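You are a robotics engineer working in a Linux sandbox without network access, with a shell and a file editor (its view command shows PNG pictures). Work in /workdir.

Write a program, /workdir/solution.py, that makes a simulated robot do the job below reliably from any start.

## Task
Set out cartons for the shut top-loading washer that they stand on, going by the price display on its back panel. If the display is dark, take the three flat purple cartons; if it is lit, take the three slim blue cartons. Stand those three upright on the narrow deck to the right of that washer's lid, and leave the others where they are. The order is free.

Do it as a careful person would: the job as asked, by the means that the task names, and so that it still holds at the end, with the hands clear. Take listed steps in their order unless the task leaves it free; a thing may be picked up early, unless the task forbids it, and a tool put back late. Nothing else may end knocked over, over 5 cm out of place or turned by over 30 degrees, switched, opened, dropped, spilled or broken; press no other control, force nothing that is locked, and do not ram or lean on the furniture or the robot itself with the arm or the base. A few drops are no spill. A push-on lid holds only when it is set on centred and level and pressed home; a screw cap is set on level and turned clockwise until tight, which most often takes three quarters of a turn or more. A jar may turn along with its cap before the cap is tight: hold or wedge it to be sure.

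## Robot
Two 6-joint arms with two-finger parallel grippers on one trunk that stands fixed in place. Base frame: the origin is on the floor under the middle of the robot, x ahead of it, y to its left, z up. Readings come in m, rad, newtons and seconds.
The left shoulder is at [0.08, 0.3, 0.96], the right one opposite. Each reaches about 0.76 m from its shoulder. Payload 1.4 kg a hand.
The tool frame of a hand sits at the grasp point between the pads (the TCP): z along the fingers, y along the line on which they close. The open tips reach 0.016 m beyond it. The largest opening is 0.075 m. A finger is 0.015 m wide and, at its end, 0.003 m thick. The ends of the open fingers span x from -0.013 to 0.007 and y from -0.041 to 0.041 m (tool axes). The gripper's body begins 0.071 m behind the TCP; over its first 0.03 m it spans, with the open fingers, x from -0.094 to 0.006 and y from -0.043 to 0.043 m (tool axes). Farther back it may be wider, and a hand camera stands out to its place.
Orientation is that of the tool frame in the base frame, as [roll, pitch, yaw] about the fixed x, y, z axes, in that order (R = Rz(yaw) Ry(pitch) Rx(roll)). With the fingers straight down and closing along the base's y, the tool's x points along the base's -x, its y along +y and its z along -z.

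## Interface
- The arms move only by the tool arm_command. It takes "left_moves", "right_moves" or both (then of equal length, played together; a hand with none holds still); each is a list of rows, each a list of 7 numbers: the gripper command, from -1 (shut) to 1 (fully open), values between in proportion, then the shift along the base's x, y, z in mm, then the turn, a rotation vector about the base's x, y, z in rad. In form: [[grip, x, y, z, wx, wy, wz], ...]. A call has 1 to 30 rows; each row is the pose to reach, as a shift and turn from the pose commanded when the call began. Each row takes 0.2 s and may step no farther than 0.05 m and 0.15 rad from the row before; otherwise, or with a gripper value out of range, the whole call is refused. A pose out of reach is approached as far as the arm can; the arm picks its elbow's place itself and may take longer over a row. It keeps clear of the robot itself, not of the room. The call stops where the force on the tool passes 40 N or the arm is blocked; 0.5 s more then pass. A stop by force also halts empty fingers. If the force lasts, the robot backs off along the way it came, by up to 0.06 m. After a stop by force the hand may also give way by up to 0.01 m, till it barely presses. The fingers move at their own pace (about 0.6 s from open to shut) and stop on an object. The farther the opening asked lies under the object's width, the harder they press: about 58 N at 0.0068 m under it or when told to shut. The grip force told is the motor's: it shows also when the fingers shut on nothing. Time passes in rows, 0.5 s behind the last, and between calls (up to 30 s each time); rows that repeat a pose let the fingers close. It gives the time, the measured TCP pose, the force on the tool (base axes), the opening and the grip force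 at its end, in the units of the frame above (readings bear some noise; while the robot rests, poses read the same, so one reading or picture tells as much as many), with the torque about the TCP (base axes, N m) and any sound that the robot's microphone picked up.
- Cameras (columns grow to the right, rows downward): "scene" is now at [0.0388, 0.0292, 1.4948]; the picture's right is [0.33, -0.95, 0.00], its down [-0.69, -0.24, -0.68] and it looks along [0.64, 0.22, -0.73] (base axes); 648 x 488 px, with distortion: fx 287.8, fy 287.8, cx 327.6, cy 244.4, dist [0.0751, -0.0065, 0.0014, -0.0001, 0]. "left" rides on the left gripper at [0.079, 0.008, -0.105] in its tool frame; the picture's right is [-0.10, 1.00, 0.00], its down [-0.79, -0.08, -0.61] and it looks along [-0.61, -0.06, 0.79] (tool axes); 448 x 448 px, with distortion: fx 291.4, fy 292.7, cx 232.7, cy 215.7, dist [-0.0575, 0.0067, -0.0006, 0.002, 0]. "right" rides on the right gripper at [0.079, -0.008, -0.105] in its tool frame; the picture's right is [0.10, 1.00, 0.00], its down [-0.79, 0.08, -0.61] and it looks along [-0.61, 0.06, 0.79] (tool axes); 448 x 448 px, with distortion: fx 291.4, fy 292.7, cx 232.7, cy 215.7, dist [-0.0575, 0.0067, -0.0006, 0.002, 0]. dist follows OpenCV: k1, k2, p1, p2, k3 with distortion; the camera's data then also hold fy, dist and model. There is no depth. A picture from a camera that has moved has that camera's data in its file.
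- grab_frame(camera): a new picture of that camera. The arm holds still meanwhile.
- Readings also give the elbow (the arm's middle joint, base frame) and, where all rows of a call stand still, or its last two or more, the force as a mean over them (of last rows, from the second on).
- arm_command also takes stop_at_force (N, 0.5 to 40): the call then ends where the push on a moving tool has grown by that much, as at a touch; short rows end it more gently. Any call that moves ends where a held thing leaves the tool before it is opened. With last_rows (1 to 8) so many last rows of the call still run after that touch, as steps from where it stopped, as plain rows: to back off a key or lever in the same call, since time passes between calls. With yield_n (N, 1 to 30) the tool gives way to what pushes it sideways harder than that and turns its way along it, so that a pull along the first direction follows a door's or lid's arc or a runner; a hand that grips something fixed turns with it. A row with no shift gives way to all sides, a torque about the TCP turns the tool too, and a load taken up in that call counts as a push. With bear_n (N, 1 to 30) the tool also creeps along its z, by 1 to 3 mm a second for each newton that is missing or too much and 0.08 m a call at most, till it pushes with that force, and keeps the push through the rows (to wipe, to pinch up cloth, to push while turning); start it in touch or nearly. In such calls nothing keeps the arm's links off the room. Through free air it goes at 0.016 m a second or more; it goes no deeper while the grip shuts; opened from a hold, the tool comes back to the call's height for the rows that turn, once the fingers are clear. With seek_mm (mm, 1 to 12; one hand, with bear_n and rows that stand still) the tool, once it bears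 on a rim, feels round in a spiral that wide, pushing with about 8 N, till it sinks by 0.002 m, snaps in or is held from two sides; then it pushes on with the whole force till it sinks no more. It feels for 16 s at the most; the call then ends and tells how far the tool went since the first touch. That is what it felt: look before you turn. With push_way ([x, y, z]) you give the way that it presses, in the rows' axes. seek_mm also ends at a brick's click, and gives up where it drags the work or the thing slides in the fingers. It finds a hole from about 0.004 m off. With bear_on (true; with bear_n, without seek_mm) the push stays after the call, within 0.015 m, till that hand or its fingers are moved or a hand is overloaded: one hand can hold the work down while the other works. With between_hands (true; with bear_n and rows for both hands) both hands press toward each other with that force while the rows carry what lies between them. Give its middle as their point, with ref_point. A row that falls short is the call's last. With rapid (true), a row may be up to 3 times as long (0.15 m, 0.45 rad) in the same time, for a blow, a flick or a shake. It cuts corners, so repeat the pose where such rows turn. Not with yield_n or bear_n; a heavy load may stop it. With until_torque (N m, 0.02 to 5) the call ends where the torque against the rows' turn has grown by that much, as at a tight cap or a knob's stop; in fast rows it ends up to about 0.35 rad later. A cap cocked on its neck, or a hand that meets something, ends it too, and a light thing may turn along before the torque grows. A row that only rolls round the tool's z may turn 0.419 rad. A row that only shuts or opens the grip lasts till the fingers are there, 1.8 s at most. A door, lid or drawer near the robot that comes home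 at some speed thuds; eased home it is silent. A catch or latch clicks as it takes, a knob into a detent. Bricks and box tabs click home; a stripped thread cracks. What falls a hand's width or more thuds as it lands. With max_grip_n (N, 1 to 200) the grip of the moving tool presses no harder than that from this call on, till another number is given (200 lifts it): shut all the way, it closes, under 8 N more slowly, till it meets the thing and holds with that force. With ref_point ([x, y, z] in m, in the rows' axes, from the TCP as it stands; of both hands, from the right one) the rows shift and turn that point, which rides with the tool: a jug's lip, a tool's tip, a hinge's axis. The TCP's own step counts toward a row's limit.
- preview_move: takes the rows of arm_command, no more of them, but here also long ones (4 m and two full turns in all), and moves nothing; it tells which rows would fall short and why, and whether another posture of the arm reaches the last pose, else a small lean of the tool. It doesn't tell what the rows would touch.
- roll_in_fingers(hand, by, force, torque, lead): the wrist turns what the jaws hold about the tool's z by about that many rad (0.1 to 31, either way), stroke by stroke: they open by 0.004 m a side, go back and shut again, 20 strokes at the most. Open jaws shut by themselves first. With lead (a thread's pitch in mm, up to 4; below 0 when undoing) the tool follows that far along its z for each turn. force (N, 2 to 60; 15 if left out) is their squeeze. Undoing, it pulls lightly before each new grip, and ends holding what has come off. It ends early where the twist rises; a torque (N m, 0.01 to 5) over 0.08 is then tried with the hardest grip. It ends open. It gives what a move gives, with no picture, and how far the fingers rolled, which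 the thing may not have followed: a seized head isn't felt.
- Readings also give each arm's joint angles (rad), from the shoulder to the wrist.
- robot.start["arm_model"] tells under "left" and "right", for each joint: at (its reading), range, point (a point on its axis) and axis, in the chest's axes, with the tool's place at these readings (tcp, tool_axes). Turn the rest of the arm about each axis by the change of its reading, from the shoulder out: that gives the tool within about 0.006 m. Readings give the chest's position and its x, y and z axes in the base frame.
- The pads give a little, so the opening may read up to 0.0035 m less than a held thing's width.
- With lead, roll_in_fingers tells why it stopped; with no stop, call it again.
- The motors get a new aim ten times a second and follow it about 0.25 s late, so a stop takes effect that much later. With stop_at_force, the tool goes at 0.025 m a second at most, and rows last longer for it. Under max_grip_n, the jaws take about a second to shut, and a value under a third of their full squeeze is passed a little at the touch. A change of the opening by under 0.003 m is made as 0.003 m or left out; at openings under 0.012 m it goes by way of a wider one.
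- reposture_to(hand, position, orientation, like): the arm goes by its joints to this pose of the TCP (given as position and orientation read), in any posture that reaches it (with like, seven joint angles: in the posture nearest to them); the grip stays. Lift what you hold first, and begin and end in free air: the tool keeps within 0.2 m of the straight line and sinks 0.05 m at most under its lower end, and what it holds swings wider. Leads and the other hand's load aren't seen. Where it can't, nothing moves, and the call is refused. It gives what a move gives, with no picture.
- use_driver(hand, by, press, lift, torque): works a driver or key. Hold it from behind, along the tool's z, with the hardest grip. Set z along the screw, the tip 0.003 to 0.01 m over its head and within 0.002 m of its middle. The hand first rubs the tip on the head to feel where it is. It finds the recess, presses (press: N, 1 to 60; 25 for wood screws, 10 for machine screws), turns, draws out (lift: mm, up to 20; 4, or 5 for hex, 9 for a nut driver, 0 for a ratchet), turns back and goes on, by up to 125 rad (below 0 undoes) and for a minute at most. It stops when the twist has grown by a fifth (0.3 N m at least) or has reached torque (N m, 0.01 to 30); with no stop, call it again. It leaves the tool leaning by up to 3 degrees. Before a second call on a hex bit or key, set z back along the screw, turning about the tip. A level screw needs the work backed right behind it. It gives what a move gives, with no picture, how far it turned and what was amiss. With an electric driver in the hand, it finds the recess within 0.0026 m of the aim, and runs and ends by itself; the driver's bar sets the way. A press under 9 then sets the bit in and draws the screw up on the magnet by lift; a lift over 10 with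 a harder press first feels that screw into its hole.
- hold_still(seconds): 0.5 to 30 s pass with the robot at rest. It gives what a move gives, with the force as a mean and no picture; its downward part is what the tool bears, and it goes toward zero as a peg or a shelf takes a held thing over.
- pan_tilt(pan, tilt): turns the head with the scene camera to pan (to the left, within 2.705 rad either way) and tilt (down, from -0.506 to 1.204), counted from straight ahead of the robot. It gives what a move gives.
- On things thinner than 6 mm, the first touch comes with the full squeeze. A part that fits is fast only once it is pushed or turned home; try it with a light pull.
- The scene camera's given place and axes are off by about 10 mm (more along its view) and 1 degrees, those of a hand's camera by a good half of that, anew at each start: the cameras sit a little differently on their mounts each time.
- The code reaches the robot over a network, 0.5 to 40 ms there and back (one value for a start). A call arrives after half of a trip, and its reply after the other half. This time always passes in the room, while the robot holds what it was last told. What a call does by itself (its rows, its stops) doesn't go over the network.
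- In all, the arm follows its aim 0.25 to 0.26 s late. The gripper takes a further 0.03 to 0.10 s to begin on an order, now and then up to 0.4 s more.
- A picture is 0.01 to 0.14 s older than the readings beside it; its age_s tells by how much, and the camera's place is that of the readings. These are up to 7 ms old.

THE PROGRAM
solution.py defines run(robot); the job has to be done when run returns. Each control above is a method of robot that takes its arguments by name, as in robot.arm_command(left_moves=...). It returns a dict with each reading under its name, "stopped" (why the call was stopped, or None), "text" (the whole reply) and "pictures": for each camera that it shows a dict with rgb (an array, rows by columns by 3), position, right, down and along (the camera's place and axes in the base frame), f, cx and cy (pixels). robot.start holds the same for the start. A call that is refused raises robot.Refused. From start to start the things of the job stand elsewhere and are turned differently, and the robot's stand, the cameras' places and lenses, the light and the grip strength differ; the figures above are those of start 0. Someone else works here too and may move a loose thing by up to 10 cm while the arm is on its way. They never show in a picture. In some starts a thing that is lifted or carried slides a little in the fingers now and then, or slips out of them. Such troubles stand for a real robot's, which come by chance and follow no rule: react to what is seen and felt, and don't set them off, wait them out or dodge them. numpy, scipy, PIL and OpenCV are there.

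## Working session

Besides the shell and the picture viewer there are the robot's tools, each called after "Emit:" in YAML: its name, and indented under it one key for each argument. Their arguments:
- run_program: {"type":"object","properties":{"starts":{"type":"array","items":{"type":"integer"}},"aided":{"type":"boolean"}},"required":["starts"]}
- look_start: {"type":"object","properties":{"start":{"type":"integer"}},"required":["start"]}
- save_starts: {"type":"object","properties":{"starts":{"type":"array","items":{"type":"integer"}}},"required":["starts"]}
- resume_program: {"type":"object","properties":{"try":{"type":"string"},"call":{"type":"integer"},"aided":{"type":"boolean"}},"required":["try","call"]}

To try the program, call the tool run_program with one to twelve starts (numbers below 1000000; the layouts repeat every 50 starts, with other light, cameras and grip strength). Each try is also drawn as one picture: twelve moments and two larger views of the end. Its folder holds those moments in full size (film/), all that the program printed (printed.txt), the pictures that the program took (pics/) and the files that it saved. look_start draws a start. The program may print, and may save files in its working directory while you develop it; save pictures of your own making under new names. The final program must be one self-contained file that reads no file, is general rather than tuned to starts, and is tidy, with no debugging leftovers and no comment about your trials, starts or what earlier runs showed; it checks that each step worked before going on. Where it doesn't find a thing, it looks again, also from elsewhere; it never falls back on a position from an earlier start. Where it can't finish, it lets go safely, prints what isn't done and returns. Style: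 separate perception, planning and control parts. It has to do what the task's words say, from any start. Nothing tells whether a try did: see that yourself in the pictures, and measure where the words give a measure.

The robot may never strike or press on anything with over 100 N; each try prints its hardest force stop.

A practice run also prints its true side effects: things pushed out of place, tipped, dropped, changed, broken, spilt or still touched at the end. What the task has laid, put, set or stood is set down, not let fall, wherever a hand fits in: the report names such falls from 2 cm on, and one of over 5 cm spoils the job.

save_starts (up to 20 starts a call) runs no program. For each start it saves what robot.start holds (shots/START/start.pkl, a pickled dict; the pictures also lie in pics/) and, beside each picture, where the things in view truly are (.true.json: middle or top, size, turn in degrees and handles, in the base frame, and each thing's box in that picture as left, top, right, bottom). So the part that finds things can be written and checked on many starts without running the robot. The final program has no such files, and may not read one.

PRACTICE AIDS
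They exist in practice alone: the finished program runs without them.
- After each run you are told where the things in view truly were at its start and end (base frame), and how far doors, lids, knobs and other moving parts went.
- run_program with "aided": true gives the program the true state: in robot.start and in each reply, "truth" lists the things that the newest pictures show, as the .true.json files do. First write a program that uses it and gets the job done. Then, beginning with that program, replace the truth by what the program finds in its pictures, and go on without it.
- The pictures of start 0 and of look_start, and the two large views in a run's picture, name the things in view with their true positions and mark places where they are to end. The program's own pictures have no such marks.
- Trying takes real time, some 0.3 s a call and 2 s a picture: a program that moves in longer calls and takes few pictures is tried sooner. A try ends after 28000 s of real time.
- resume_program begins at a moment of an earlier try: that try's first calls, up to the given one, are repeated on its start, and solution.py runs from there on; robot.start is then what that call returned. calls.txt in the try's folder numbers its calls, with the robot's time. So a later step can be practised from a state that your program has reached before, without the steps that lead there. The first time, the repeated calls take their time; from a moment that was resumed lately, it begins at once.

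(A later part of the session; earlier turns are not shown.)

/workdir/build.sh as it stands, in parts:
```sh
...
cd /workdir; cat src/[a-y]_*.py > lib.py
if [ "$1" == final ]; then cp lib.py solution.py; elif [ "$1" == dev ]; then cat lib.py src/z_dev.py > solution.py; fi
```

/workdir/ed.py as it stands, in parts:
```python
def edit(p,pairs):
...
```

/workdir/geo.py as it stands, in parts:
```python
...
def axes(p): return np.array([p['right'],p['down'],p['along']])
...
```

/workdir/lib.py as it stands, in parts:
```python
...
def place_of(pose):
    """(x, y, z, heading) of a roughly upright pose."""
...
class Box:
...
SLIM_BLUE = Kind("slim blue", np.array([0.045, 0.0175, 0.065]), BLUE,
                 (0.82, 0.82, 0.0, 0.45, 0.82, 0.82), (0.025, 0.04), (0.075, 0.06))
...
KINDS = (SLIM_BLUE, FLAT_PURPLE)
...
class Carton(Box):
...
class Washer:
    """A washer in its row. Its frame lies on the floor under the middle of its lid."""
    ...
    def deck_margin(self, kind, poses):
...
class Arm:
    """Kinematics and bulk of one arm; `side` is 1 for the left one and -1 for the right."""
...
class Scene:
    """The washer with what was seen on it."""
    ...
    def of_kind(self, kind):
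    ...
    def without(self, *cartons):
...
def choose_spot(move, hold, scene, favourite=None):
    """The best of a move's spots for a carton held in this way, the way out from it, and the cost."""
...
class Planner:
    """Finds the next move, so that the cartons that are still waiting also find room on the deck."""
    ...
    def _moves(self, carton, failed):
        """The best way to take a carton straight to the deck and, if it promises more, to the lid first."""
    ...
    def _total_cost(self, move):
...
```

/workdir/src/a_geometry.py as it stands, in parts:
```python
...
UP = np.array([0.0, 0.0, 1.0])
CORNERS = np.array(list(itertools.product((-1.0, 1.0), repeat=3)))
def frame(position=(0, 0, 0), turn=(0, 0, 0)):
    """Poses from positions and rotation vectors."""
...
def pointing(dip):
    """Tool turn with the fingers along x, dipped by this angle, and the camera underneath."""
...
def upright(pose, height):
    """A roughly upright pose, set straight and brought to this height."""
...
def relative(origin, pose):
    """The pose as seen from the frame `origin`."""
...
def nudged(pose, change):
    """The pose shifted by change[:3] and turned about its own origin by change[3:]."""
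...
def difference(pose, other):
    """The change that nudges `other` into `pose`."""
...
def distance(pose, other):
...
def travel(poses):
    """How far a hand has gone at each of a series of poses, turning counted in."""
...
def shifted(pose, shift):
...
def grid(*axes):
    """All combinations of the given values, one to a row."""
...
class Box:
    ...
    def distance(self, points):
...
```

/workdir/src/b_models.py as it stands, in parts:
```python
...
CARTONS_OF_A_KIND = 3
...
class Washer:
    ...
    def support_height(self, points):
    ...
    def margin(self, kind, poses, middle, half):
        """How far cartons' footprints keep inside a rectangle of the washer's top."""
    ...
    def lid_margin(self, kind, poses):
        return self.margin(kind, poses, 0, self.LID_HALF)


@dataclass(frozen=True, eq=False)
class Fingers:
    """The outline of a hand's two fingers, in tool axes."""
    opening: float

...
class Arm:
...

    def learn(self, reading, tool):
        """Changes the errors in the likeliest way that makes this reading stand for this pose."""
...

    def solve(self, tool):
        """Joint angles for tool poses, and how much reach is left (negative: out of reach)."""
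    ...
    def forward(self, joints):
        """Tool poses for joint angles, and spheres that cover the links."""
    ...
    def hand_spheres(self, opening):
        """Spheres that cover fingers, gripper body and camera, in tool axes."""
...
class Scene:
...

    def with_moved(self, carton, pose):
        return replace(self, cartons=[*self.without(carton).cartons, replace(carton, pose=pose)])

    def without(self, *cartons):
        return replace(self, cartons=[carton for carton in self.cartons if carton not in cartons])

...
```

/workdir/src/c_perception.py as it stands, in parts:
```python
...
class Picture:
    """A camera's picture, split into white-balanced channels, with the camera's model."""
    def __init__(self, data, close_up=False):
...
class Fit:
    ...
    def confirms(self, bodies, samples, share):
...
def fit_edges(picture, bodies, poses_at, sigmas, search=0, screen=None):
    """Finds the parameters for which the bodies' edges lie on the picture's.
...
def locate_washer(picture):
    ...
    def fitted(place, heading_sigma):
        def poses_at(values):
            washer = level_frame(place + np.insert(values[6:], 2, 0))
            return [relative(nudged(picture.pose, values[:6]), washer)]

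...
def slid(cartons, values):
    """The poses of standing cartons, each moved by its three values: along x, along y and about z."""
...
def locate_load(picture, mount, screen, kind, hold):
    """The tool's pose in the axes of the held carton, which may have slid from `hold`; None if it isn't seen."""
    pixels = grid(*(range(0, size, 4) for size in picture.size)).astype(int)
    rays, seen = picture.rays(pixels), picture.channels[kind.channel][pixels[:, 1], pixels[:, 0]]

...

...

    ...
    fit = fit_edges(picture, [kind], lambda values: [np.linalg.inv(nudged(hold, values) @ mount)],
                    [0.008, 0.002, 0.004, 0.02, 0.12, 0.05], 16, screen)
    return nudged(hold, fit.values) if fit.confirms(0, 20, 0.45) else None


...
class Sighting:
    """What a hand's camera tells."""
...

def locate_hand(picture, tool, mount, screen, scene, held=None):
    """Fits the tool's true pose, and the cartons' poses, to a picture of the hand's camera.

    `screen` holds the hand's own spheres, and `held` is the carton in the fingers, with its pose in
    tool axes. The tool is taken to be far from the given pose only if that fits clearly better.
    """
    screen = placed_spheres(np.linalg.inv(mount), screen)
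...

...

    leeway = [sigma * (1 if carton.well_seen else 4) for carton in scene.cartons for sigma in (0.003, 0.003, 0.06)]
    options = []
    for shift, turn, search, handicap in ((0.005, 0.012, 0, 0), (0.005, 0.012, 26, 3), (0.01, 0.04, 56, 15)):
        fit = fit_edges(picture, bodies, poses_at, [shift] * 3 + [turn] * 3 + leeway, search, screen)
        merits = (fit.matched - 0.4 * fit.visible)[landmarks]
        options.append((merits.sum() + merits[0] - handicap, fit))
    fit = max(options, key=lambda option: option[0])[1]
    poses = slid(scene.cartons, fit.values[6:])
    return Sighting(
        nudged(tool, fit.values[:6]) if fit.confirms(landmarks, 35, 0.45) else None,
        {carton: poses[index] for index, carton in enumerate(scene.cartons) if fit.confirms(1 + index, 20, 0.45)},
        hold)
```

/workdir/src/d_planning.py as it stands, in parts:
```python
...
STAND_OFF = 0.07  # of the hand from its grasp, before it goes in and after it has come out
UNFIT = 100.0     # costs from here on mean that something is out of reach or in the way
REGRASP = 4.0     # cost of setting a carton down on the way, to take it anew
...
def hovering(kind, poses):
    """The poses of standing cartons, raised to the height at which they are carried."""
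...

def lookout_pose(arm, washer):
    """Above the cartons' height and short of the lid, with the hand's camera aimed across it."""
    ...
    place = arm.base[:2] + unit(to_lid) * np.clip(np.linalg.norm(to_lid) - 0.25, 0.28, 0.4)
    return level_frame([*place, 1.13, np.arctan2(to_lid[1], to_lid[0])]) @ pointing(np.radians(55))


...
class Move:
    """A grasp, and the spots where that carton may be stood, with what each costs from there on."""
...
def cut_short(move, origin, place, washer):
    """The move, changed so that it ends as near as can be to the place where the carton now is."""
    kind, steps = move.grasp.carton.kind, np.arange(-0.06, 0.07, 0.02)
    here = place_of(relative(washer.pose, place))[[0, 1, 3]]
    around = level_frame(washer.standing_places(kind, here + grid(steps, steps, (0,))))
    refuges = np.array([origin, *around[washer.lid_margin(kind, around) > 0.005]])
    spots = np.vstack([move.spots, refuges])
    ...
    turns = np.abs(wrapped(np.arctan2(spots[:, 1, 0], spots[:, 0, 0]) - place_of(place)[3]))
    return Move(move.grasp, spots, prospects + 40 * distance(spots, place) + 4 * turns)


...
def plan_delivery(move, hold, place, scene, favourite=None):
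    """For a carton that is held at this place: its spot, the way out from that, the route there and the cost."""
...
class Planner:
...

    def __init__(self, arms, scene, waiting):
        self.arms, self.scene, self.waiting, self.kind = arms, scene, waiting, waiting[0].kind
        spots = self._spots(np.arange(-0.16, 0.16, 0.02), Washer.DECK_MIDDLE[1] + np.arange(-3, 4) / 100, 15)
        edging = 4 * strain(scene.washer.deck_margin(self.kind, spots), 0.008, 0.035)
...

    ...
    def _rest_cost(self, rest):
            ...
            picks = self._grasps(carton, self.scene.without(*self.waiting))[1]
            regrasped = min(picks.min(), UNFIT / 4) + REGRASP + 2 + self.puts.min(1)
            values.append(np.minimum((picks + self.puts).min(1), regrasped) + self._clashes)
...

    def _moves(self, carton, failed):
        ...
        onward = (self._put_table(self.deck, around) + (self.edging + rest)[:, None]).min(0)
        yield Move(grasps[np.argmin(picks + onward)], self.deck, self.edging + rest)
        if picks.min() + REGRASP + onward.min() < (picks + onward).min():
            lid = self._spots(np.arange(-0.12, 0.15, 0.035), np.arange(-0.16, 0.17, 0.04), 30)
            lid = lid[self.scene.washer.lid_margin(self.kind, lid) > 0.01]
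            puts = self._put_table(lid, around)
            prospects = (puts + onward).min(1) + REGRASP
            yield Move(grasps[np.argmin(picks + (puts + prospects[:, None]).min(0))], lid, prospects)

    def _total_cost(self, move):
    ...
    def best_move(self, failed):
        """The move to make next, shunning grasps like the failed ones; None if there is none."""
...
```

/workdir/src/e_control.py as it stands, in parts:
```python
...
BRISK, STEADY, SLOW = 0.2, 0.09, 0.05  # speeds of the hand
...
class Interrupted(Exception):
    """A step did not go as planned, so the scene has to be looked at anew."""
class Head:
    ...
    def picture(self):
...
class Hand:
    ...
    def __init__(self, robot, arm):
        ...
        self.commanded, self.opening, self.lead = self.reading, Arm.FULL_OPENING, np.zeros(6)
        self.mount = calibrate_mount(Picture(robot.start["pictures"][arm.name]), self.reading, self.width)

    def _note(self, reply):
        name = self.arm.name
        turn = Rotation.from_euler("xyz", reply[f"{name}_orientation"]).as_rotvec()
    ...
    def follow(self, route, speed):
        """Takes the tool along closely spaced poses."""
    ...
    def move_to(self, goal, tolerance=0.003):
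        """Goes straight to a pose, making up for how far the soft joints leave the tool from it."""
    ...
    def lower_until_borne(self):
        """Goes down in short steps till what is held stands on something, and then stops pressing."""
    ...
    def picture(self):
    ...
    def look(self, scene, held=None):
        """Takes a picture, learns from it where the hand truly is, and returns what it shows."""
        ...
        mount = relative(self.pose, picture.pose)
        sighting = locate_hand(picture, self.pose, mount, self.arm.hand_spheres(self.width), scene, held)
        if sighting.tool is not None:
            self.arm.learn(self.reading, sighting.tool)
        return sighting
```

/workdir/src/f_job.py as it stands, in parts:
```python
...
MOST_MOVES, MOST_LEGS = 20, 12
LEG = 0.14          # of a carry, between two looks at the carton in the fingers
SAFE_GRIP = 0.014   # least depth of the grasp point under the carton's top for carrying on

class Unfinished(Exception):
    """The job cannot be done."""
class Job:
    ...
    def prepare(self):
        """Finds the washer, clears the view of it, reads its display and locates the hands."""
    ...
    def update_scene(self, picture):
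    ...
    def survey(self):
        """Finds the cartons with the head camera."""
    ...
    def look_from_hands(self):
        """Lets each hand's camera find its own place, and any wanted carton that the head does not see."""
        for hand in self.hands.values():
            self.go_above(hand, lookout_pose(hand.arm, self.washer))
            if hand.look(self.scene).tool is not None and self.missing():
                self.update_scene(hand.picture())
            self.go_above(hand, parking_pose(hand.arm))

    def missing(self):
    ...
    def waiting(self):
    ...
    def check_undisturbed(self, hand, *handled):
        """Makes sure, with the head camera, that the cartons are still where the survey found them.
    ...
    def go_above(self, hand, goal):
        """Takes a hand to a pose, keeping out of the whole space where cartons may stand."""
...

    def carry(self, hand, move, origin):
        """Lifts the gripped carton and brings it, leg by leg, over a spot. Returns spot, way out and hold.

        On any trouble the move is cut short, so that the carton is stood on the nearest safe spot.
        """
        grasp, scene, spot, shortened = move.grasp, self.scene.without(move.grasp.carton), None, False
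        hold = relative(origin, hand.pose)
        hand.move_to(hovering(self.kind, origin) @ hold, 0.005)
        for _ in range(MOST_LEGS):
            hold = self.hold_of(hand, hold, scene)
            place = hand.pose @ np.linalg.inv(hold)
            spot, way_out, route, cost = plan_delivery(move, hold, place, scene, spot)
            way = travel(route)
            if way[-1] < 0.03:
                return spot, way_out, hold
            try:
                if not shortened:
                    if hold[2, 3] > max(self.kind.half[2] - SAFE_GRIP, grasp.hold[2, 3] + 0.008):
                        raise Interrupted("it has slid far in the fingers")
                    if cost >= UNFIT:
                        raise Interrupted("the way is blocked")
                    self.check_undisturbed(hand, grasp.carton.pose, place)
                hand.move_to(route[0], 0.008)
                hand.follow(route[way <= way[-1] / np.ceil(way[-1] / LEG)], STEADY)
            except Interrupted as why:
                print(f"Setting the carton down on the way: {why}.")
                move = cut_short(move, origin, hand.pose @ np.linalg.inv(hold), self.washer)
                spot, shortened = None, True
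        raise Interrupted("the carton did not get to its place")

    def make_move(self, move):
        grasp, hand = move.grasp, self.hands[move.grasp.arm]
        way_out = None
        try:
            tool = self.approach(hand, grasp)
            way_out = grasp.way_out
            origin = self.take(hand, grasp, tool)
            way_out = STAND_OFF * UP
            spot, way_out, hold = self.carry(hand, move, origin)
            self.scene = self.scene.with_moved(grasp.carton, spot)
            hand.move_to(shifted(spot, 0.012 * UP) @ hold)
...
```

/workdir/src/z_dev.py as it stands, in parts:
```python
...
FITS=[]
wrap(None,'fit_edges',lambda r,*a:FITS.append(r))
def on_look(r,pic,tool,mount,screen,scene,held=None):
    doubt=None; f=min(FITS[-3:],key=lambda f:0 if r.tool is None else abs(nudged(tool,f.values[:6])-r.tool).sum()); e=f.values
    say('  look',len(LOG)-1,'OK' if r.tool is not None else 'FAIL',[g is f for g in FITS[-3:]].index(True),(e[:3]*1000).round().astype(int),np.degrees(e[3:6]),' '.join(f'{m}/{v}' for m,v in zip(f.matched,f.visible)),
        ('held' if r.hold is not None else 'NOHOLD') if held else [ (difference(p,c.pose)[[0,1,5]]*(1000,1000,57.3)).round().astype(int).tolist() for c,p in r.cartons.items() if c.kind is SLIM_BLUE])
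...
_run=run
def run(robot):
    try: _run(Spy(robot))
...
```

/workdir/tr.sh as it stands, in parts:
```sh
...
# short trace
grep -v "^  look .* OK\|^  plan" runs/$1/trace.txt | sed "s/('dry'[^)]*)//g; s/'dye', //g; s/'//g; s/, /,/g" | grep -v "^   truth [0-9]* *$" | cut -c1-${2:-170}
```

View /workdir/w/looks.png

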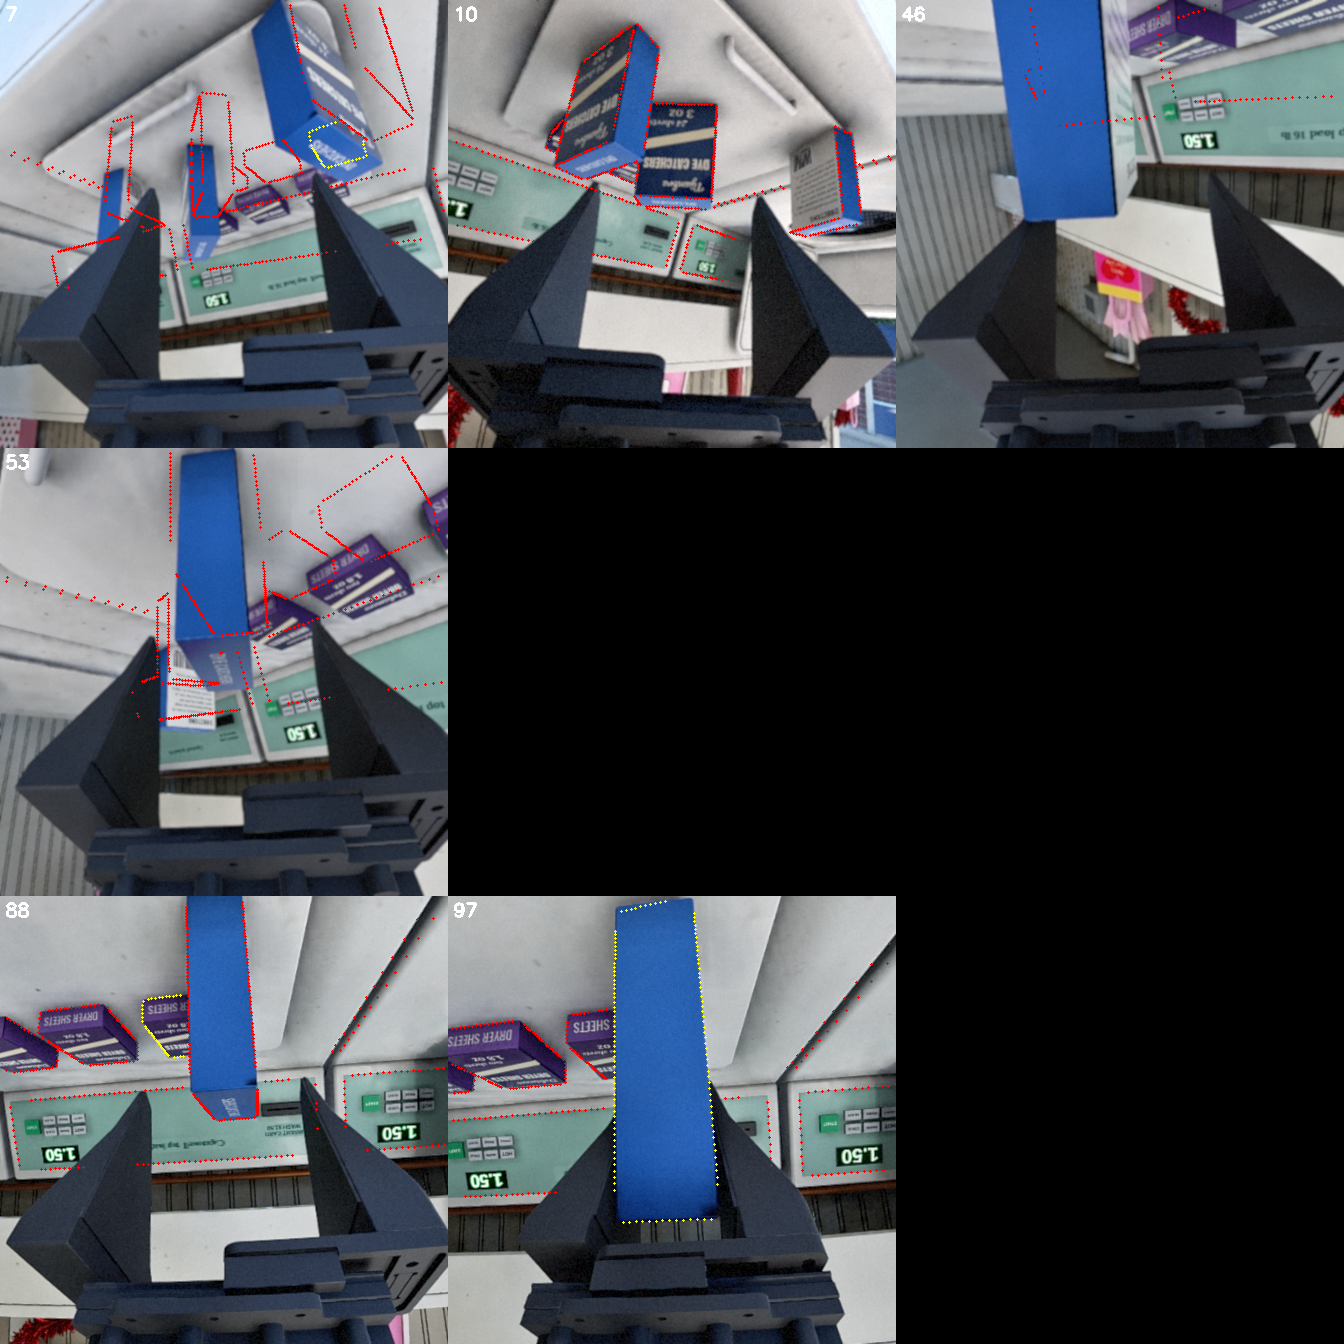

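```bash
cd /workdir && export OMP_NUM_THREADS=1 && cat t_plan.py; cat > t_dec.py <<'E'
from lib import *
import sys,pickle,lib
np.set_printoptions(suppress=True,linewidth=200,precision=1)
def load(run,k):
    arms,W,C,U=pickle.load(open(f'runs/{run}/plans.pkl','rb'))[k]; K={k.name:k for k in KINDS}
    arms=[Arm(*a) for a in arms]; W=Washer(W); sc=Scene(W,[Carton(K[n].half,p,K[n]) for n,p in C],[Box(*u) for u in U])
    return arms,sc,[c for c in sc.of_kind(SLIM_BLUE) if W.deck_margin(SLIM_BLUE,c.pose)<0]
def pl(T): p=place_of(T); return (p*(1000,1000,1000,57.3)).round().astype(int).tolist()
if __name__=='__main__':
  for k in sys.argv[2:]:
    arms,sc,wait=load(sys.argv[1],int(k)); P=Planner(arms,sc,wait); print('plan',k)
    for c in wait:
        for m in P._moves(c,[]):
            g=m.grasp; around=sc.without(c); spot,_,c1=choose_spot(m,g.hold,around); i=np.argmax((m.spots==spot).all((1,2)))
            print(pl(c.pose),g.arm.name,'dip',round(np.degrees(np.arctan2(-g.hold[2,2],g.hold[0,2]))),'pick %.1f'%g.cost,pl(spot),'put %.1f prospects %.1f total %.1f'%(c1-m.prospects[i],m.prospects[i],P._total_cost(m)))
E
python t_dec.py 014_start39 0 1 2
```

```text
from lib import *
import common,time,sys,pickle,lib
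np.set_printoptions(suppress=True,linewidth=200,precision=2)
def true_scene(s):
    d,t=common.load(s); L=common.lidc(t); W=Washer(level_frame([*L,0]))
    C=[Carton(k.half,level_frame([*b['centre'],np.radians(b['yaw']+o)]),k) for b in t for n,k,o in(('dye',SLIM_BLUE,0),('dryer',FLAT_PURPLE,90)) if n in b['name']]
    return Scene(W,C,[])
def hd(T): return round(np.degrees(np.arctan2(-T[0,1],T[1,1])))
if __name__=='__main__':
  for s in map(int,sys.argv[1:]):
    sc=true_scene(s); arms=[Arm('left',1),Arm('right',-1)]; t0=time.time(); out=f'{s} L{sc.washer.pose[:2,3]}'
    for k in range(6):
        wait=[c for c in sc.cartons if c.kind is SLIM_BLUE and sc.washer.deck_margin(c.kind,c.pose)<0]
        if not wait: break
        tall=[c for c in sc.cartons if c.kind is SLIM_BLUE]
        sc=replace(sc,unseen=hidden_places(np.array([.04,.03,1.49]),wait) if len(sc.cartons)<6 else [])
        m=Planner(arms,sc,wait).best_move([])
        if m is None: out+=' NO PLAN'; break
        g=m.grasp; ar=sc.without(g.carton); spot,way,r,cc=plan_delivery(m,g.hold,g.tool@np.linalg.inv(g.hold),ar)
        _,cr=plan_reach(g.arm,parking_pose(g.arm),shifted(g.tool,g.way_out),g.opening,sc.obstacles()+sc.washer.surfaces())
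        skew=(hd(g.tool)-hd(g.carton.pose)+90)%180-90; dip=round(np.degrees(np.arctan2(-g.hold[2,2],g.hold[0,2])))
        pc=put_cost(g.arm,SLIM_BLUE,g.hold[None],spot[None],ar).min()
        out+=f' | {g.arm.name[0]} d{dip} sk{skew}{"n" if g.opening<.07 else ""}{"u" if g.way_out[2]>.069 and dip!=90 else ""} p{g.cost:.1f} {(1000*sc.washer.local(spot[:3,3])[:2]+(0,277)).round().astype(int)}{hd(spot)} q{pc:.1f} c{cc:.0f} h{1000*(r[:,2,3].max()-r[0,2,3]):.0f} r{cr:.0f}'
        sc=replace(sc,cartons=ar.cartons+[replace(g.carton,pose=spot)])
    print(out,f'{time.time()-t0:.0f}s',flush=True)
plan 0
[568, 9, 984, 117] right dip 15 pick 10.3 [718, -108, 973, 0] put 0.0 prospects 2.5 total 14.0
[568, 9, 984, 117] left dip 40 pick 5.3 [498, 9, 984, 0] put 0.0 prospects 6.5 total 14.2
[570, 133, 984, -28] right dip 10 pick 10.3 [718, -108, 973, 15] put 0.1 prospects 2.5 total 20.3
[570, 133, 984, -28] left dip 50 pick 1.5 [568, 129, 984, 0] put 0.4 prospects 7.5 total 9.7
[494, 261, 984, 153] left dip 20 pick 0.1 [478, -128, 973, 0] put 0.0 prospects 12.0 total 19.0
[494, 261, 984, 153] left dip 50 pick 0.0 [498, 289, 984, -30] put 0.0 prospects 16.0 total 16.7
plan 1
[568, 9, 984, 117] left dip 40 pick 5.3 [478, -108, 973, -45] put 0.0 prospects 6.4 total 14.2
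[570, 128, 984, 3] right dip 20 pick 1.2 [718, -108, 973, 15] put 0.0 prospects 2.5 total 11.9
[494, 261, 984, 153] left dip 40 pick 0.0 [478, -108, 973, -45] put 0.0 prospects 7.1 total 13.8
[494, 261, 984, 153] left dip 50 pick 0.0 [498, 289, 984, -30] put 0.0 prospects 11.1 total 11.8
plan 2
[569, 9, 984, 117] left dip 40 pick 5.4 [478, -108, 973, -45] put 0.0 prospects 6.4 total 14.4
[569, 128, 984, 3] right dip 20 pick 1.1 [718, -108, 973, 15] put 0.0 prospects 2.5 total 11.9
[505, 290, 984, 154] left dip 40 pick 0.0 [478, -108, 973, -45] put 0.0 prospects 7.0 total 13.1
[505, 290, 984, 154] left dip 50 pick 0.0 [498, 289, 984, -30] put 0.0 prospects 11.0 total 11.1
```

```bash
cd /workdir && sed "s/('dry'[^)]*)//g; s/'dye', //g; s/, /,/g" runs/014_start17/trace.txt | cut -c1-150 | sed -n 6,42p; cat runs/014_start17/calls.txt | sed -n 24,42p | cut -c1-200
```

```text
MOVE right [441,97,984]-114 dip 20 skew 0 open 0.075  cost 0.1 to deck
  look 17 OK 1 [ 3 -6 -2] [-0.1 -0.2  0.3] 91/107 107/107 132/132 0/0 13/63 5/35 0/9 [[2,1,-6],[0,2,-3]]
  look 20 OK 1 [ 3 -1 -3] [ 0.1 -0.1 -0.5] 40/60 83/112 35/54 0/0 9/66 0/19 0/0 [[0,0,-1],[1,1,0]]
  fingers 23 0 -> 0.0341 [434,79,1009]65
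   truth 26 (440,99,1000,-114,1)
  look 26 OK 2 [-2 -2  0] [-0.2  0.2  1.3] 58/69 95/97 0/0 0/35 4/32 3/5 87/109 held
  est 26 [439,97,1002]66 tilt [0. 1.] hold [-21.  -1.  24.] w 0.0341
  plan [658,-20,973]0 cost 3.8
   truth 29 (496,40,984,-136,1)
  look 29 OK 0 [ 0 -1  2] [ 0.1 -0.4 -0.1] 63/65 43/47 35/37 3/42 0/0 0/6 91/92 held
  est 29 [499,35,985]45 tilt [2. 0.] hold [-14.  -1.  42.] w 0.0341
  plan [658,-20,973]0 cost 4.0
   truth 33 (567,13,979,-158,2)
  look 33 OK 0 [0 9 2] [ 0.1 -0.   0.2] 109/112 0/0 0/0 5/26 5/28 0/1 68/72 held
  est 33 [571,15,981]23 tilt [-1.  2.] hold [-10.  -1.  61.] w 0.0341
  plan [658,-20,973]0 cost 5.2
  CUT SHORT
   truth 34 (567,14,980,-158,2)
  look 34 OK 0 [0 0 1] [ 0. -0. -0.] 109/112 0/0 0/0 4/41 8/26 0/1 69/72 held
  est 34 [571,16,982]23 tilt [-0.  2.] hold [-10.  -2.  61.] w 0.0341
  plan [658,-20,973]15 cost 7.3
   STOP 36 78.1 stopped in row 1 (right hand): the held thing left the tool; the commanded pose is now the measured 
  INT in follow 36 stopped in row 1 (right hand): the held thing left the tool; the commanded pose is now the measured one
  CUT SHORT
  INT in hold_of 36 the carton has slipped out of the fingers
  INT in carry 36 the carton has slipped out of the fingers
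  fingers 37 0.06 -> 0.0596 [564,11,1066]22
   truth 40 (582,5,973,-163,0)
survey 40 ['[581,5,973]-164','[530,172,984]61','[525,394,984]-180'] 6 margins [6]
MOVE right [530,172,984]61 dip 20 skew 0 open 0.06  cost 0.7 to deck
  look 45 OK 1 [ 4 -8 -3] [-0.3  0.2 -0.3] 104/117 0/0 205/205 55/62 0/65 3/48 1/15 [[2,3,0],[-1,1,2]]
  look 49 OK 1 [ 1  2 -2] [-0.  -0.  -0.2] 83/89 0/0 105/108 76/76 0/49 5/56 2/11 [[2,1,-2],[-1,-1,4]]
  fingers 53 0 -> 0.0341 [522,156,1010]59
   truth 56 (529,173,999,59,0)
  look 56 OK 0 [-1  1  0] [-0.2  0.3 -0. ] 78/83 0/0 63/76 1/44 6/40 2/6 90/108 held
  est 56 [530,176,1002]59 tilt [0. 0.] hold [-21.  -0.  24.] w 0.0341
  plan [698,-20,973]45 cost 8.2
24 62.0 s arm_command
25 63.3 s arm_command
26 63.3 s grab_frame
27 64.7 s grab_frame
28 67.9 s arm_command
29 67.9 s grab_frame
30 69.3 s grab_frame
31 70.6 s arm_command
32 73.3 s arm_command
33 73.3 s grab_frame
34 74.6 s grab_frame
35 77.4 s arm_command
36 78.1 s arm_command
37 79.5 s arm_command
38 81.8 s arm_command
39 87.2 s arm_command
40 87.2 s grab_frame
41 101.0 s arm_command
42 101.0 s grab_frame
```

```bash
cd /workdir && export OMP_NUM_THREADS=1 && python - <<'E'
from ed import edit
edit('src/b_models.py',[
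('''    def learn(self, reading, tool):''','''    def possible_poses(self, reading):
        """Where else the tool may be, as long as the errors of the wrist's joints are unknown."""
        offsets = np.vstack([0.11 * np.eye(3), -0.11 * np.eye(3), 0.075 * CORNERS])
        return self.forward(Arm(self.name, self.side).solve(reading)[0] + np.pad(offsets, ((0, 0), (3, 0))))[0]

    def learn(self, reading, tool):'''),
('''        return self.margin(kind, poses, 0, self.LID_HALF)
''','''        return self.margin(kind, poses, 0, self.LID_HALF)

    def level_margin(self, kind, poses):
        """How far footprints keep inside a level area: the lid, or the whole strip that the deck lies in."""
        return np.maximum(self.lid_margin(kind, poses),
                          self.margin(kind, poses, self.DECK_MIDDLE, self.DECK_HALF + (0.04, 0.015)))
'''),
('''    def with_moved(self, carton, pose):
        return replace(self, cartons=[*self.without(carton).cartons, replace(carton, pose=pose)])
''','''    def with_moved(self, carton, pose):
        """The scene with this carton standing under the given pose."""
        pose = upright(pose, self.washer.support_height(pose[:3, 3]) + carton.half[2])
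        return replace(self, cartons=[*self.without(carton).cartons, replace(carton, pose=pose)])
''')])
edit('src/c_perception.py',[
('''    pixels = grid(*(range(0, size, 4) for size in picture.size)).astype(int)
''','''    dip = np.arctan2(-hold[2, 2], hold[0, 2])
    hold = frame(hold[:3, 3] * (1, 0, 1)) @ pointing(dip)  # the pads keep it square and centred between them
    pixels = grid(*(range(0, size, 4) for size in picture.size)).astype(int)
'''),
("[0.008, 0.002, 0.004, 0.02, 0.12, 0.05]","[0.008, 0.002, 0.004, 0.015, 0.12, 0.015]"),
("def locate_hand(picture, tool, mount, screen, scene, held=None):","def locate_hand(picture, tool, mount, screen, scene, held=None, alternatives=())  :"),
("alternatives=())  :","alternatives=()):"),
('''    tool axes. The tool is taken to be far from the given pose only if that fits clearly better.
''','''    tool axes. The tool is taken to be far from the given pose, or near one of the alternatives to
    it, only if that fits clearly better.
''')])
s=open('src/c_perception.py').read()
a=s.index("    def poses_at(values):\n        poses = np.array([scene.washer.pose"); 
s=s[:a]+'''    leeway = [sigma * (1 if carton.well_seen else 4) for carton in scene.cartons for sigma in (0.003, 0.003, 0.06)]

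    def fitted(guess, shift, turn, search, handicap):
        def poses_at(values):
            poses = np.array([scene.washer.pose, *slid(scene.cartons, values[6:])])
            return [*relative(nudged(guess, values[:6]) @ mount, poses), *load]

        fit = fit_edges(picture, bodies, poses_at, [shift] * 3 + [turn] * 3 + leeway, search, screen)
        merits = (fit.matched - 0.4 * fit.visible)[landmarks]
        return nudged(guess, fit.values[:6]), fit, merits.sum() + merits[0] - handicap

    options = [fitted(tool, 0.005, 0.012, 0, 0), fitted(tool, 0.005, 0.012, 26, 3),
               *(fitted(guess, 0.01, 0.04, 56, 15) for guess in (tool, *alternatives))]
    found, best, _ = max(options, key=lambda option: option[2])
    poses = slid(scene.cartons, best.values[6:])
    return Sighting(
        found if best.confirms(landmarks, 35, 0.45) else None,
        {carton: poses[index] for index, carton in enumerate(scene.cartons) if best.confirms(1 + index, 20, 0.45)},
        hold)

'''
open('src/c_perception.py','w').write(s)
edit('src/d_planning.py',[
("washer.lid_margin(kind, around) > 0.005","washer.level_margin(kind, around) > 0.004"),
("np.arange(-0.06, 0.07, 0.02)","np.arange(-0.06, 0.07, 0.015)"),
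("prospects + 40 * distance(spots, place) + 4 * turns","prospects + 100 * distance(spots, place) + 8 * turns"),
('''    def __init__(self, arms, scene, waiting):
        self.arms, self.scene, self.waiting, self.kind = arms, scene, waiting, waiting[0].kind
''','''    def __init__(self, arms, scene, waiting, regrasp):
        self.arms, self.scene, self.waiting, self.kind = arms, scene, waiting, waiting[0].kind
        self.regrasp = regrasp
'''),
("min(picks.min(), UNFIT / 4) + REGRASP + 2","min(picks.min(), UNFIT / 4) + self.regrasp + 2"),
('''        yield Move(grasps[np.argmin(picks + onward)], self.deck, self.edging + rest)
        if picks.min() + REGRASP + onward.min() < (picks + onward).min():
''','''        direct = picks + onward
        yield Move(grasps[direct.argmin()], self.deck, self.edging + rest)
        if picks.min() + self.regrasp + onward.min() < direct.min():
'''),
('''            prospects = (puts + onward).min(1) + REGRASP
            yield Move(grasps[np.argmin(picks + (puts + prospects[:, None]).min(0))], lid, prospects)
''','''            prospects = (puts + onward).min(1) + self.regrasp
            by_the_lid = picks + (puts + prospects[:, None]).min(0)
            if by_the_lid.min() < direct.min():
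                yield Move(grasps[by_the_lid.argmin()], lid, prospects)
''')])
edit('src/e_control.py',[
("self.reading, self.width)\n\n    def _note","self.reading, self.width)\n        self.located = False  # whether its camera has told yet where it truly is\n\n    def _note"),
('''        sighting = locate_hand(picture, self.pose, mount, self.arm.hand_spheres(self.width), scene, held)
''','''        alternatives = () if self.located else self.arm.possible_poses(self.reading)
        sighting = locate_hand(picture, self.pose, mount, self.arm.hand_spheres(self.width), scene, held, alternatives)
'''),
("            self.arm.learn(self.reading, sighting.tool)\n","            self.arm.learn(self.reading, sighting.tool)\n            self.located = True\n")])
edit('src/d_planning.py',[("def lookout_pose(arm, washer):","def lookout_pose(arm, washer, aside):"),
("np.arctan2(to_lid[1], to_lid[0])]) @ pointing","np.arctan2(to_lid[1], to_lid[0]) + aside]) @ pointing")])
s=open('src/f_job.py').read()
a=s.index('    def carry(self'); b=s.index('def run(robot)')
s=s[:a]+'''    def carry(self, hand, move, origin):
        """Lifts the gripped carton and brings it, leg by leg, just over a spot. Returns the way out from there.

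        On any trouble the move is cut short, so that the carton is stood on the nearest safe spot.
        """
        scene, spot, shortened = self.scene.without(move.grasp.carton), None, False
        hold = first_hold = relative(origin, hand.pose)
        hand.move_to(hovering(self.kind, origin) @ hold, 0.005)
        for _ in range(MOST_LEGS):
            hold = self.hold_of(hand, hold, scene)
            place = hand.pose @ np.linalg.inv(hold)
            spot, way_out, route, cost = plan_delivery(move, hold, place, scene, spot)
            way = travel(route)
            if way[-1] < 0.03:
                hand.move_to(shifted(spot, np.clip(place[2, 3] - spot[2, 3], 0.005, 0.012) * UP) @ hold)
                return way_out
            try:
                if not shortened:
                    if hold[2, 3] - first_hold[2, 3] > MOST_SLIDE:
                        raise Interrupted("it has slid in the fingers")
                    if cost >= UNFIT:
                        raise Interrupted("the way is blocked")
                    self.check_undisturbed(hand, move.grasp.carton.pose, place)
                hand.move_to(route[0], 0.008)
                hand.follow(route[way <= way[-1] / np.ceil(way[-1] / LEG)], STEADY)
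            except Interrupted as why:
                print(f"Setting the carton down on the way: {why}.")
                self.failed.append(move.grasp)
                move = cut_short(move, origin, hand.pose @ np.linalg.inv(hold), self.washer)
                spot, shortened = None, True
        raise Interrupted("the carton did not get to its place")

    def make_move(self, move):
        grasp, hand = move.grasp, self.hands[move.grasp.arm]
        way_out = None
        try:
            tool = self.approach(hand, grasp)
            way_out = grasp.way_out
            origin = self.take(hand, grasp, tool)
            way_out = STAND_OFF * UP
            way_out = self.carry(hand, move, origin)
        except Interrupted as why:
            print(f"Letting go and looking again: {why}.")
            self.failed.append(grasp)
        if self.holds_carton(hand):
            hand.lower_until_borne()
        if hand.is_shut:
            self.scene = self.scene.with_moved(grasp.carton, hand.pose @ np.linalg.inv(grasp.hold))
        self.withdraw(hand, way_out)

    def do(self):
        self.prepare()
        for moves_made in range(MOST_MOVES + 1):
            self.survey()
            if self.missing() and not self.waiting():
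                self.look_from_hands()
            left = self.missing() + len(self.waiting())
            if not self.waiting() or moves_made == MOST_MOVES:
                break
            detours = moves_made + left - CARTONS_OF_A_KIND
            planner = Planner(list(self.hands), self.scene, self.waiting(), REGRASP + max(detours, 0))
            move = planner.best_move(self.failed)
            if move is None:
                raise Unfinished(f"no way was found to bring the last {left} of the cartons to the deck")
            self.make_move(move)
        if left:
            raise Unfinished(f"{left} of the cartons do not stand on the deck")


'''+s[b:]
open('src/f_job.py','w').write(s)
edit('src/f_job.py',[("SAFE_GRIP = 0.014   # least depth of the grasp point under the carton's top for carrying on","MOST_SLIDE = 0.012  # of a carton in the fingers, before it is set down and taken anew"),
('''            self.go_above(hand, lookout_pose(hand.arm, self.washer))
            if hand.look(self.scene).tool is not None and self.missing():
                self.update_scene(hand.picture())
''','''            for aside in (0, 0.25, -0.25):
                self.go_above(hand, lookout_pose(hand.arm, self.washer, aside))
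                if hand.look(self.scene).tool is not None:
                    if self.missing():
                        self.update_scene(hand.picture())
                    break
''')])
edit('src/z_dev.py',[("scene,held=None):\n    doubt=None; f=min(FITS[-3:],key=lambda f:0 if r.tool is None else abs(nudged(tool,f.values[:6])-r.tool).sum()); e=f.values",
 "scene,held=None,alt=()):\n    doubt=None; G=[tool]*3+list(alt); FF=FITS[-len(G):]; k=int(np.argmin([0 if r.tool is None else abs(nudged(g,f.values[:6])-r.tool).sum() for g,f in zip(G,FF)])); f=FF[k]; e=difference(nudged(G[k],f.values[:6]),tool); FITS.clear()"),
 ("[g is f for g in FITS[-3:]].index(True)","k")])
edit('t_plan.py',[("Planner(arms,sc,wait)","Planner(arms,sc,wait,REGRASP)")]); edit('t_dec.py',[("Planner(arms,sc,wait)","Planner(arms,sc,wait,REGRASP)")])
E
./build.sh dev; python -c "import solution"; cat > t_first.py <<'E'
from looks import *
import glob,time
np.set_printoptions(suppress=True,linewidth=200,precision=1)
for r in sorted(glob.glob(sys.argv[1])):
    LOG,LOOKS=pickle.load(open(r+'/log.pkl','rb')); out=r[5:]
    for L in LOOKS[:2]:
        i,tool,mount,screen,W,C,doubt,held=L; name,d=list(LOG[i][2]['pictures'].items())[0]; pic=Picture(d,True); K={k.name:k for k in KINDS}
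        sc=Scene(Washer(W),[Carton(K[n].half,p,K[n],*w) for n,p,*w in C],[]); arm=Arm(name,1 if name=='left' else -1); t0=time.time()
        s=locate_hand(pic,tool,mount,screen,sc,None,arm.possible_poses(tool))
        if s.tool is None: out+=' | FAIL'; continue
        e=difference(s.tool,tool); arm.learn(tool,s.tool); out+=f' | {(e[:3]*1000).round().astype(int)} {np.degrees(e[3:])} j{np.degrees(arm.errors[3:6])} {time.time()-t0:.0f}s'
    print(out,flush=True)
E
(python t_first.py 'runs/014_start[12]*' > w/a.txt &  python t_first.py 'runs/014_start[34]*' > w/b.txt; python t_dec.py 014_start39 0 1 2 >> w/b.txt; python t_load.py 'runs/014_start17' >> w/b.txt; wait); cat w/a.txt w/b.txt
```

```text
014_start15 | [ -7  19 -14] [ 5.9  6.  -0. ] j[ 7.5  2.4 -1.5] 2s | [-10   4   5] [-1.  -1.   0.2] j[-0.1  1.1 -0.9] 2s
014_start16 | [ 0 -8 12] [-4.5 -3.   1.6] j[-3.7 -2.1  3.6] 2s | [  2 -25  -6] [-3.4  1.8  5.3] j[ 3.8 -2.  -5.1] 2s
014_start17 | [6 4 3] [-1.5  0.4  0.9] j[ 0.3 -0.7  1.6] 2s | [ 5 -6 -6] [-1.6  2.5 -0.1] j[ 2.7 -0.6  0.5] 1s
014_start18 | [-8 11 -2] [-0.1  1.9 -1. ] j[ 1.9 -0.8 -0.7] 2s | [-3  2 -2] [-4.4 -1.5  1.9] j[ 1.7  2.5 -3.9] 1s
014_start22 | [-12   4   1] [-1.1  1.   1.9] j[0.8 0.1 2.2] 2s | [ -5 -15  -9] [-2.8  3.5 -0.3] j[ 4.3 -0.1  0.4] 1s
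014_start23 | [-1 10 -1] [0.9 1.2 0.1] j[ 1.2  0.8 -0.4] 2s | [-4  4  2] [-1.2 -1.3  1.2] j[-0.1  0.7 -2. ] 1s
014_start25 | [-4 14  6] [-2.3 -0.8  1.1] j[-1.1 -1.1  2. ] 2s | [ 1  1 -5] [-0.8  2.9  0.7] j[ 2.6 -1.4  0.1] 1s
014_start28 | [10  5 -3] [-1.6  2.8  4. ] j[2.5 0.5 4.4] 2s | [6 0 1] [-0.1 -0.5  0.3] j[-0.3  0.1 -0.5] 1s
014_start32 | [-6 -5  9] [-1.8 -2.5 -0.7] j[-2.7 -1.3  0.1] 2s | [-1 -9 -1] [-1.4 -0.4  1.9] j[ 0.6  0.  -2.3] 1s
014_start39 | [ 7 12 -3] [ 0.7  1.3 -1.7] j[ 1.4 -0.7 -1.6] 2s | [ 5 -4 -4] [-1.6  2.6 -0.4] j[ 2.9 -0.2  0.6] 1s
014_start43 | [-14   5  14] [-3.5 -3.1  4.1] j[-3.5  0.2  4.9] 2s | [-7 -5 -2] [-3.1  0.9 -0.9] j[ 2.6  2.1 -0.3] 2s
014_start47 | [-20  -2   0] [ 0.7  0.7 -1.4] j[ 0.9 -0.3 -1.4] 2s | [-16 -26  -4] [-3.   1.2  1. ] j[ 3.1  0.3 -1.5] 1s
plan 0
[568, 9, 984, 117] right dip 15 pick 10.3 [718, -108, 973, 0] put 0.0 prospects 2.5 total 14.0
[568, 9, 984, 117] left dip 40 pick 5.3 [498, 9, 984, 0] put 0.0 prospects 6.5 total 14.2
[570, 133, 984, -28] right dip 10 pick 10.3 [718, -108, 973, 15] put 0.1 prospects 2.5 total 20.3
[570, 133, 984, -28] left dip 50 pick 1.5 [568, 129, 984, 0] put 0.4 prospects 7.5 total 9.7
[494, 261, 984, 153] left dip 20 pick 0.1 [478, -128, 973, 0] put 0.0 prospects 12.0 total 19.0
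plan 1
[568, 9, 984, 117] left dip 40 pick 5.3 [478, -108, 973, -45] put 0.0 prospects 6.4 total 14.2
[570, 128, 984, 3] right dip 20 pick 1.2 [718, -108, 973, 15] put 0.0 prospects 2.5 total 11.9
[494, 261, 984, 153] left dip 40 pick 0.0 [478, -108, 973, -45] put 0.0 prospects 7.1 total 13.8
plan 2
[569, 9, 984, 117] left dip 40 pick 5.4 [478, -108, 973, -45] put 0.0 prospects 6.4 total 14.4
[569, 128, 984, 3] right dip 20 pick 1.1 [718, -108, 973, 15] put 0.0 prospects 2.5 total 11.9
[505, 290, 984, 154] left dip 40 pick 0.0 [478, -108, 973, -45] put 0.0 prospects 7.0 total 13.1
014_start17 | 29 s18 e1 | 33 s19 e2 | 103 s1 e5
```

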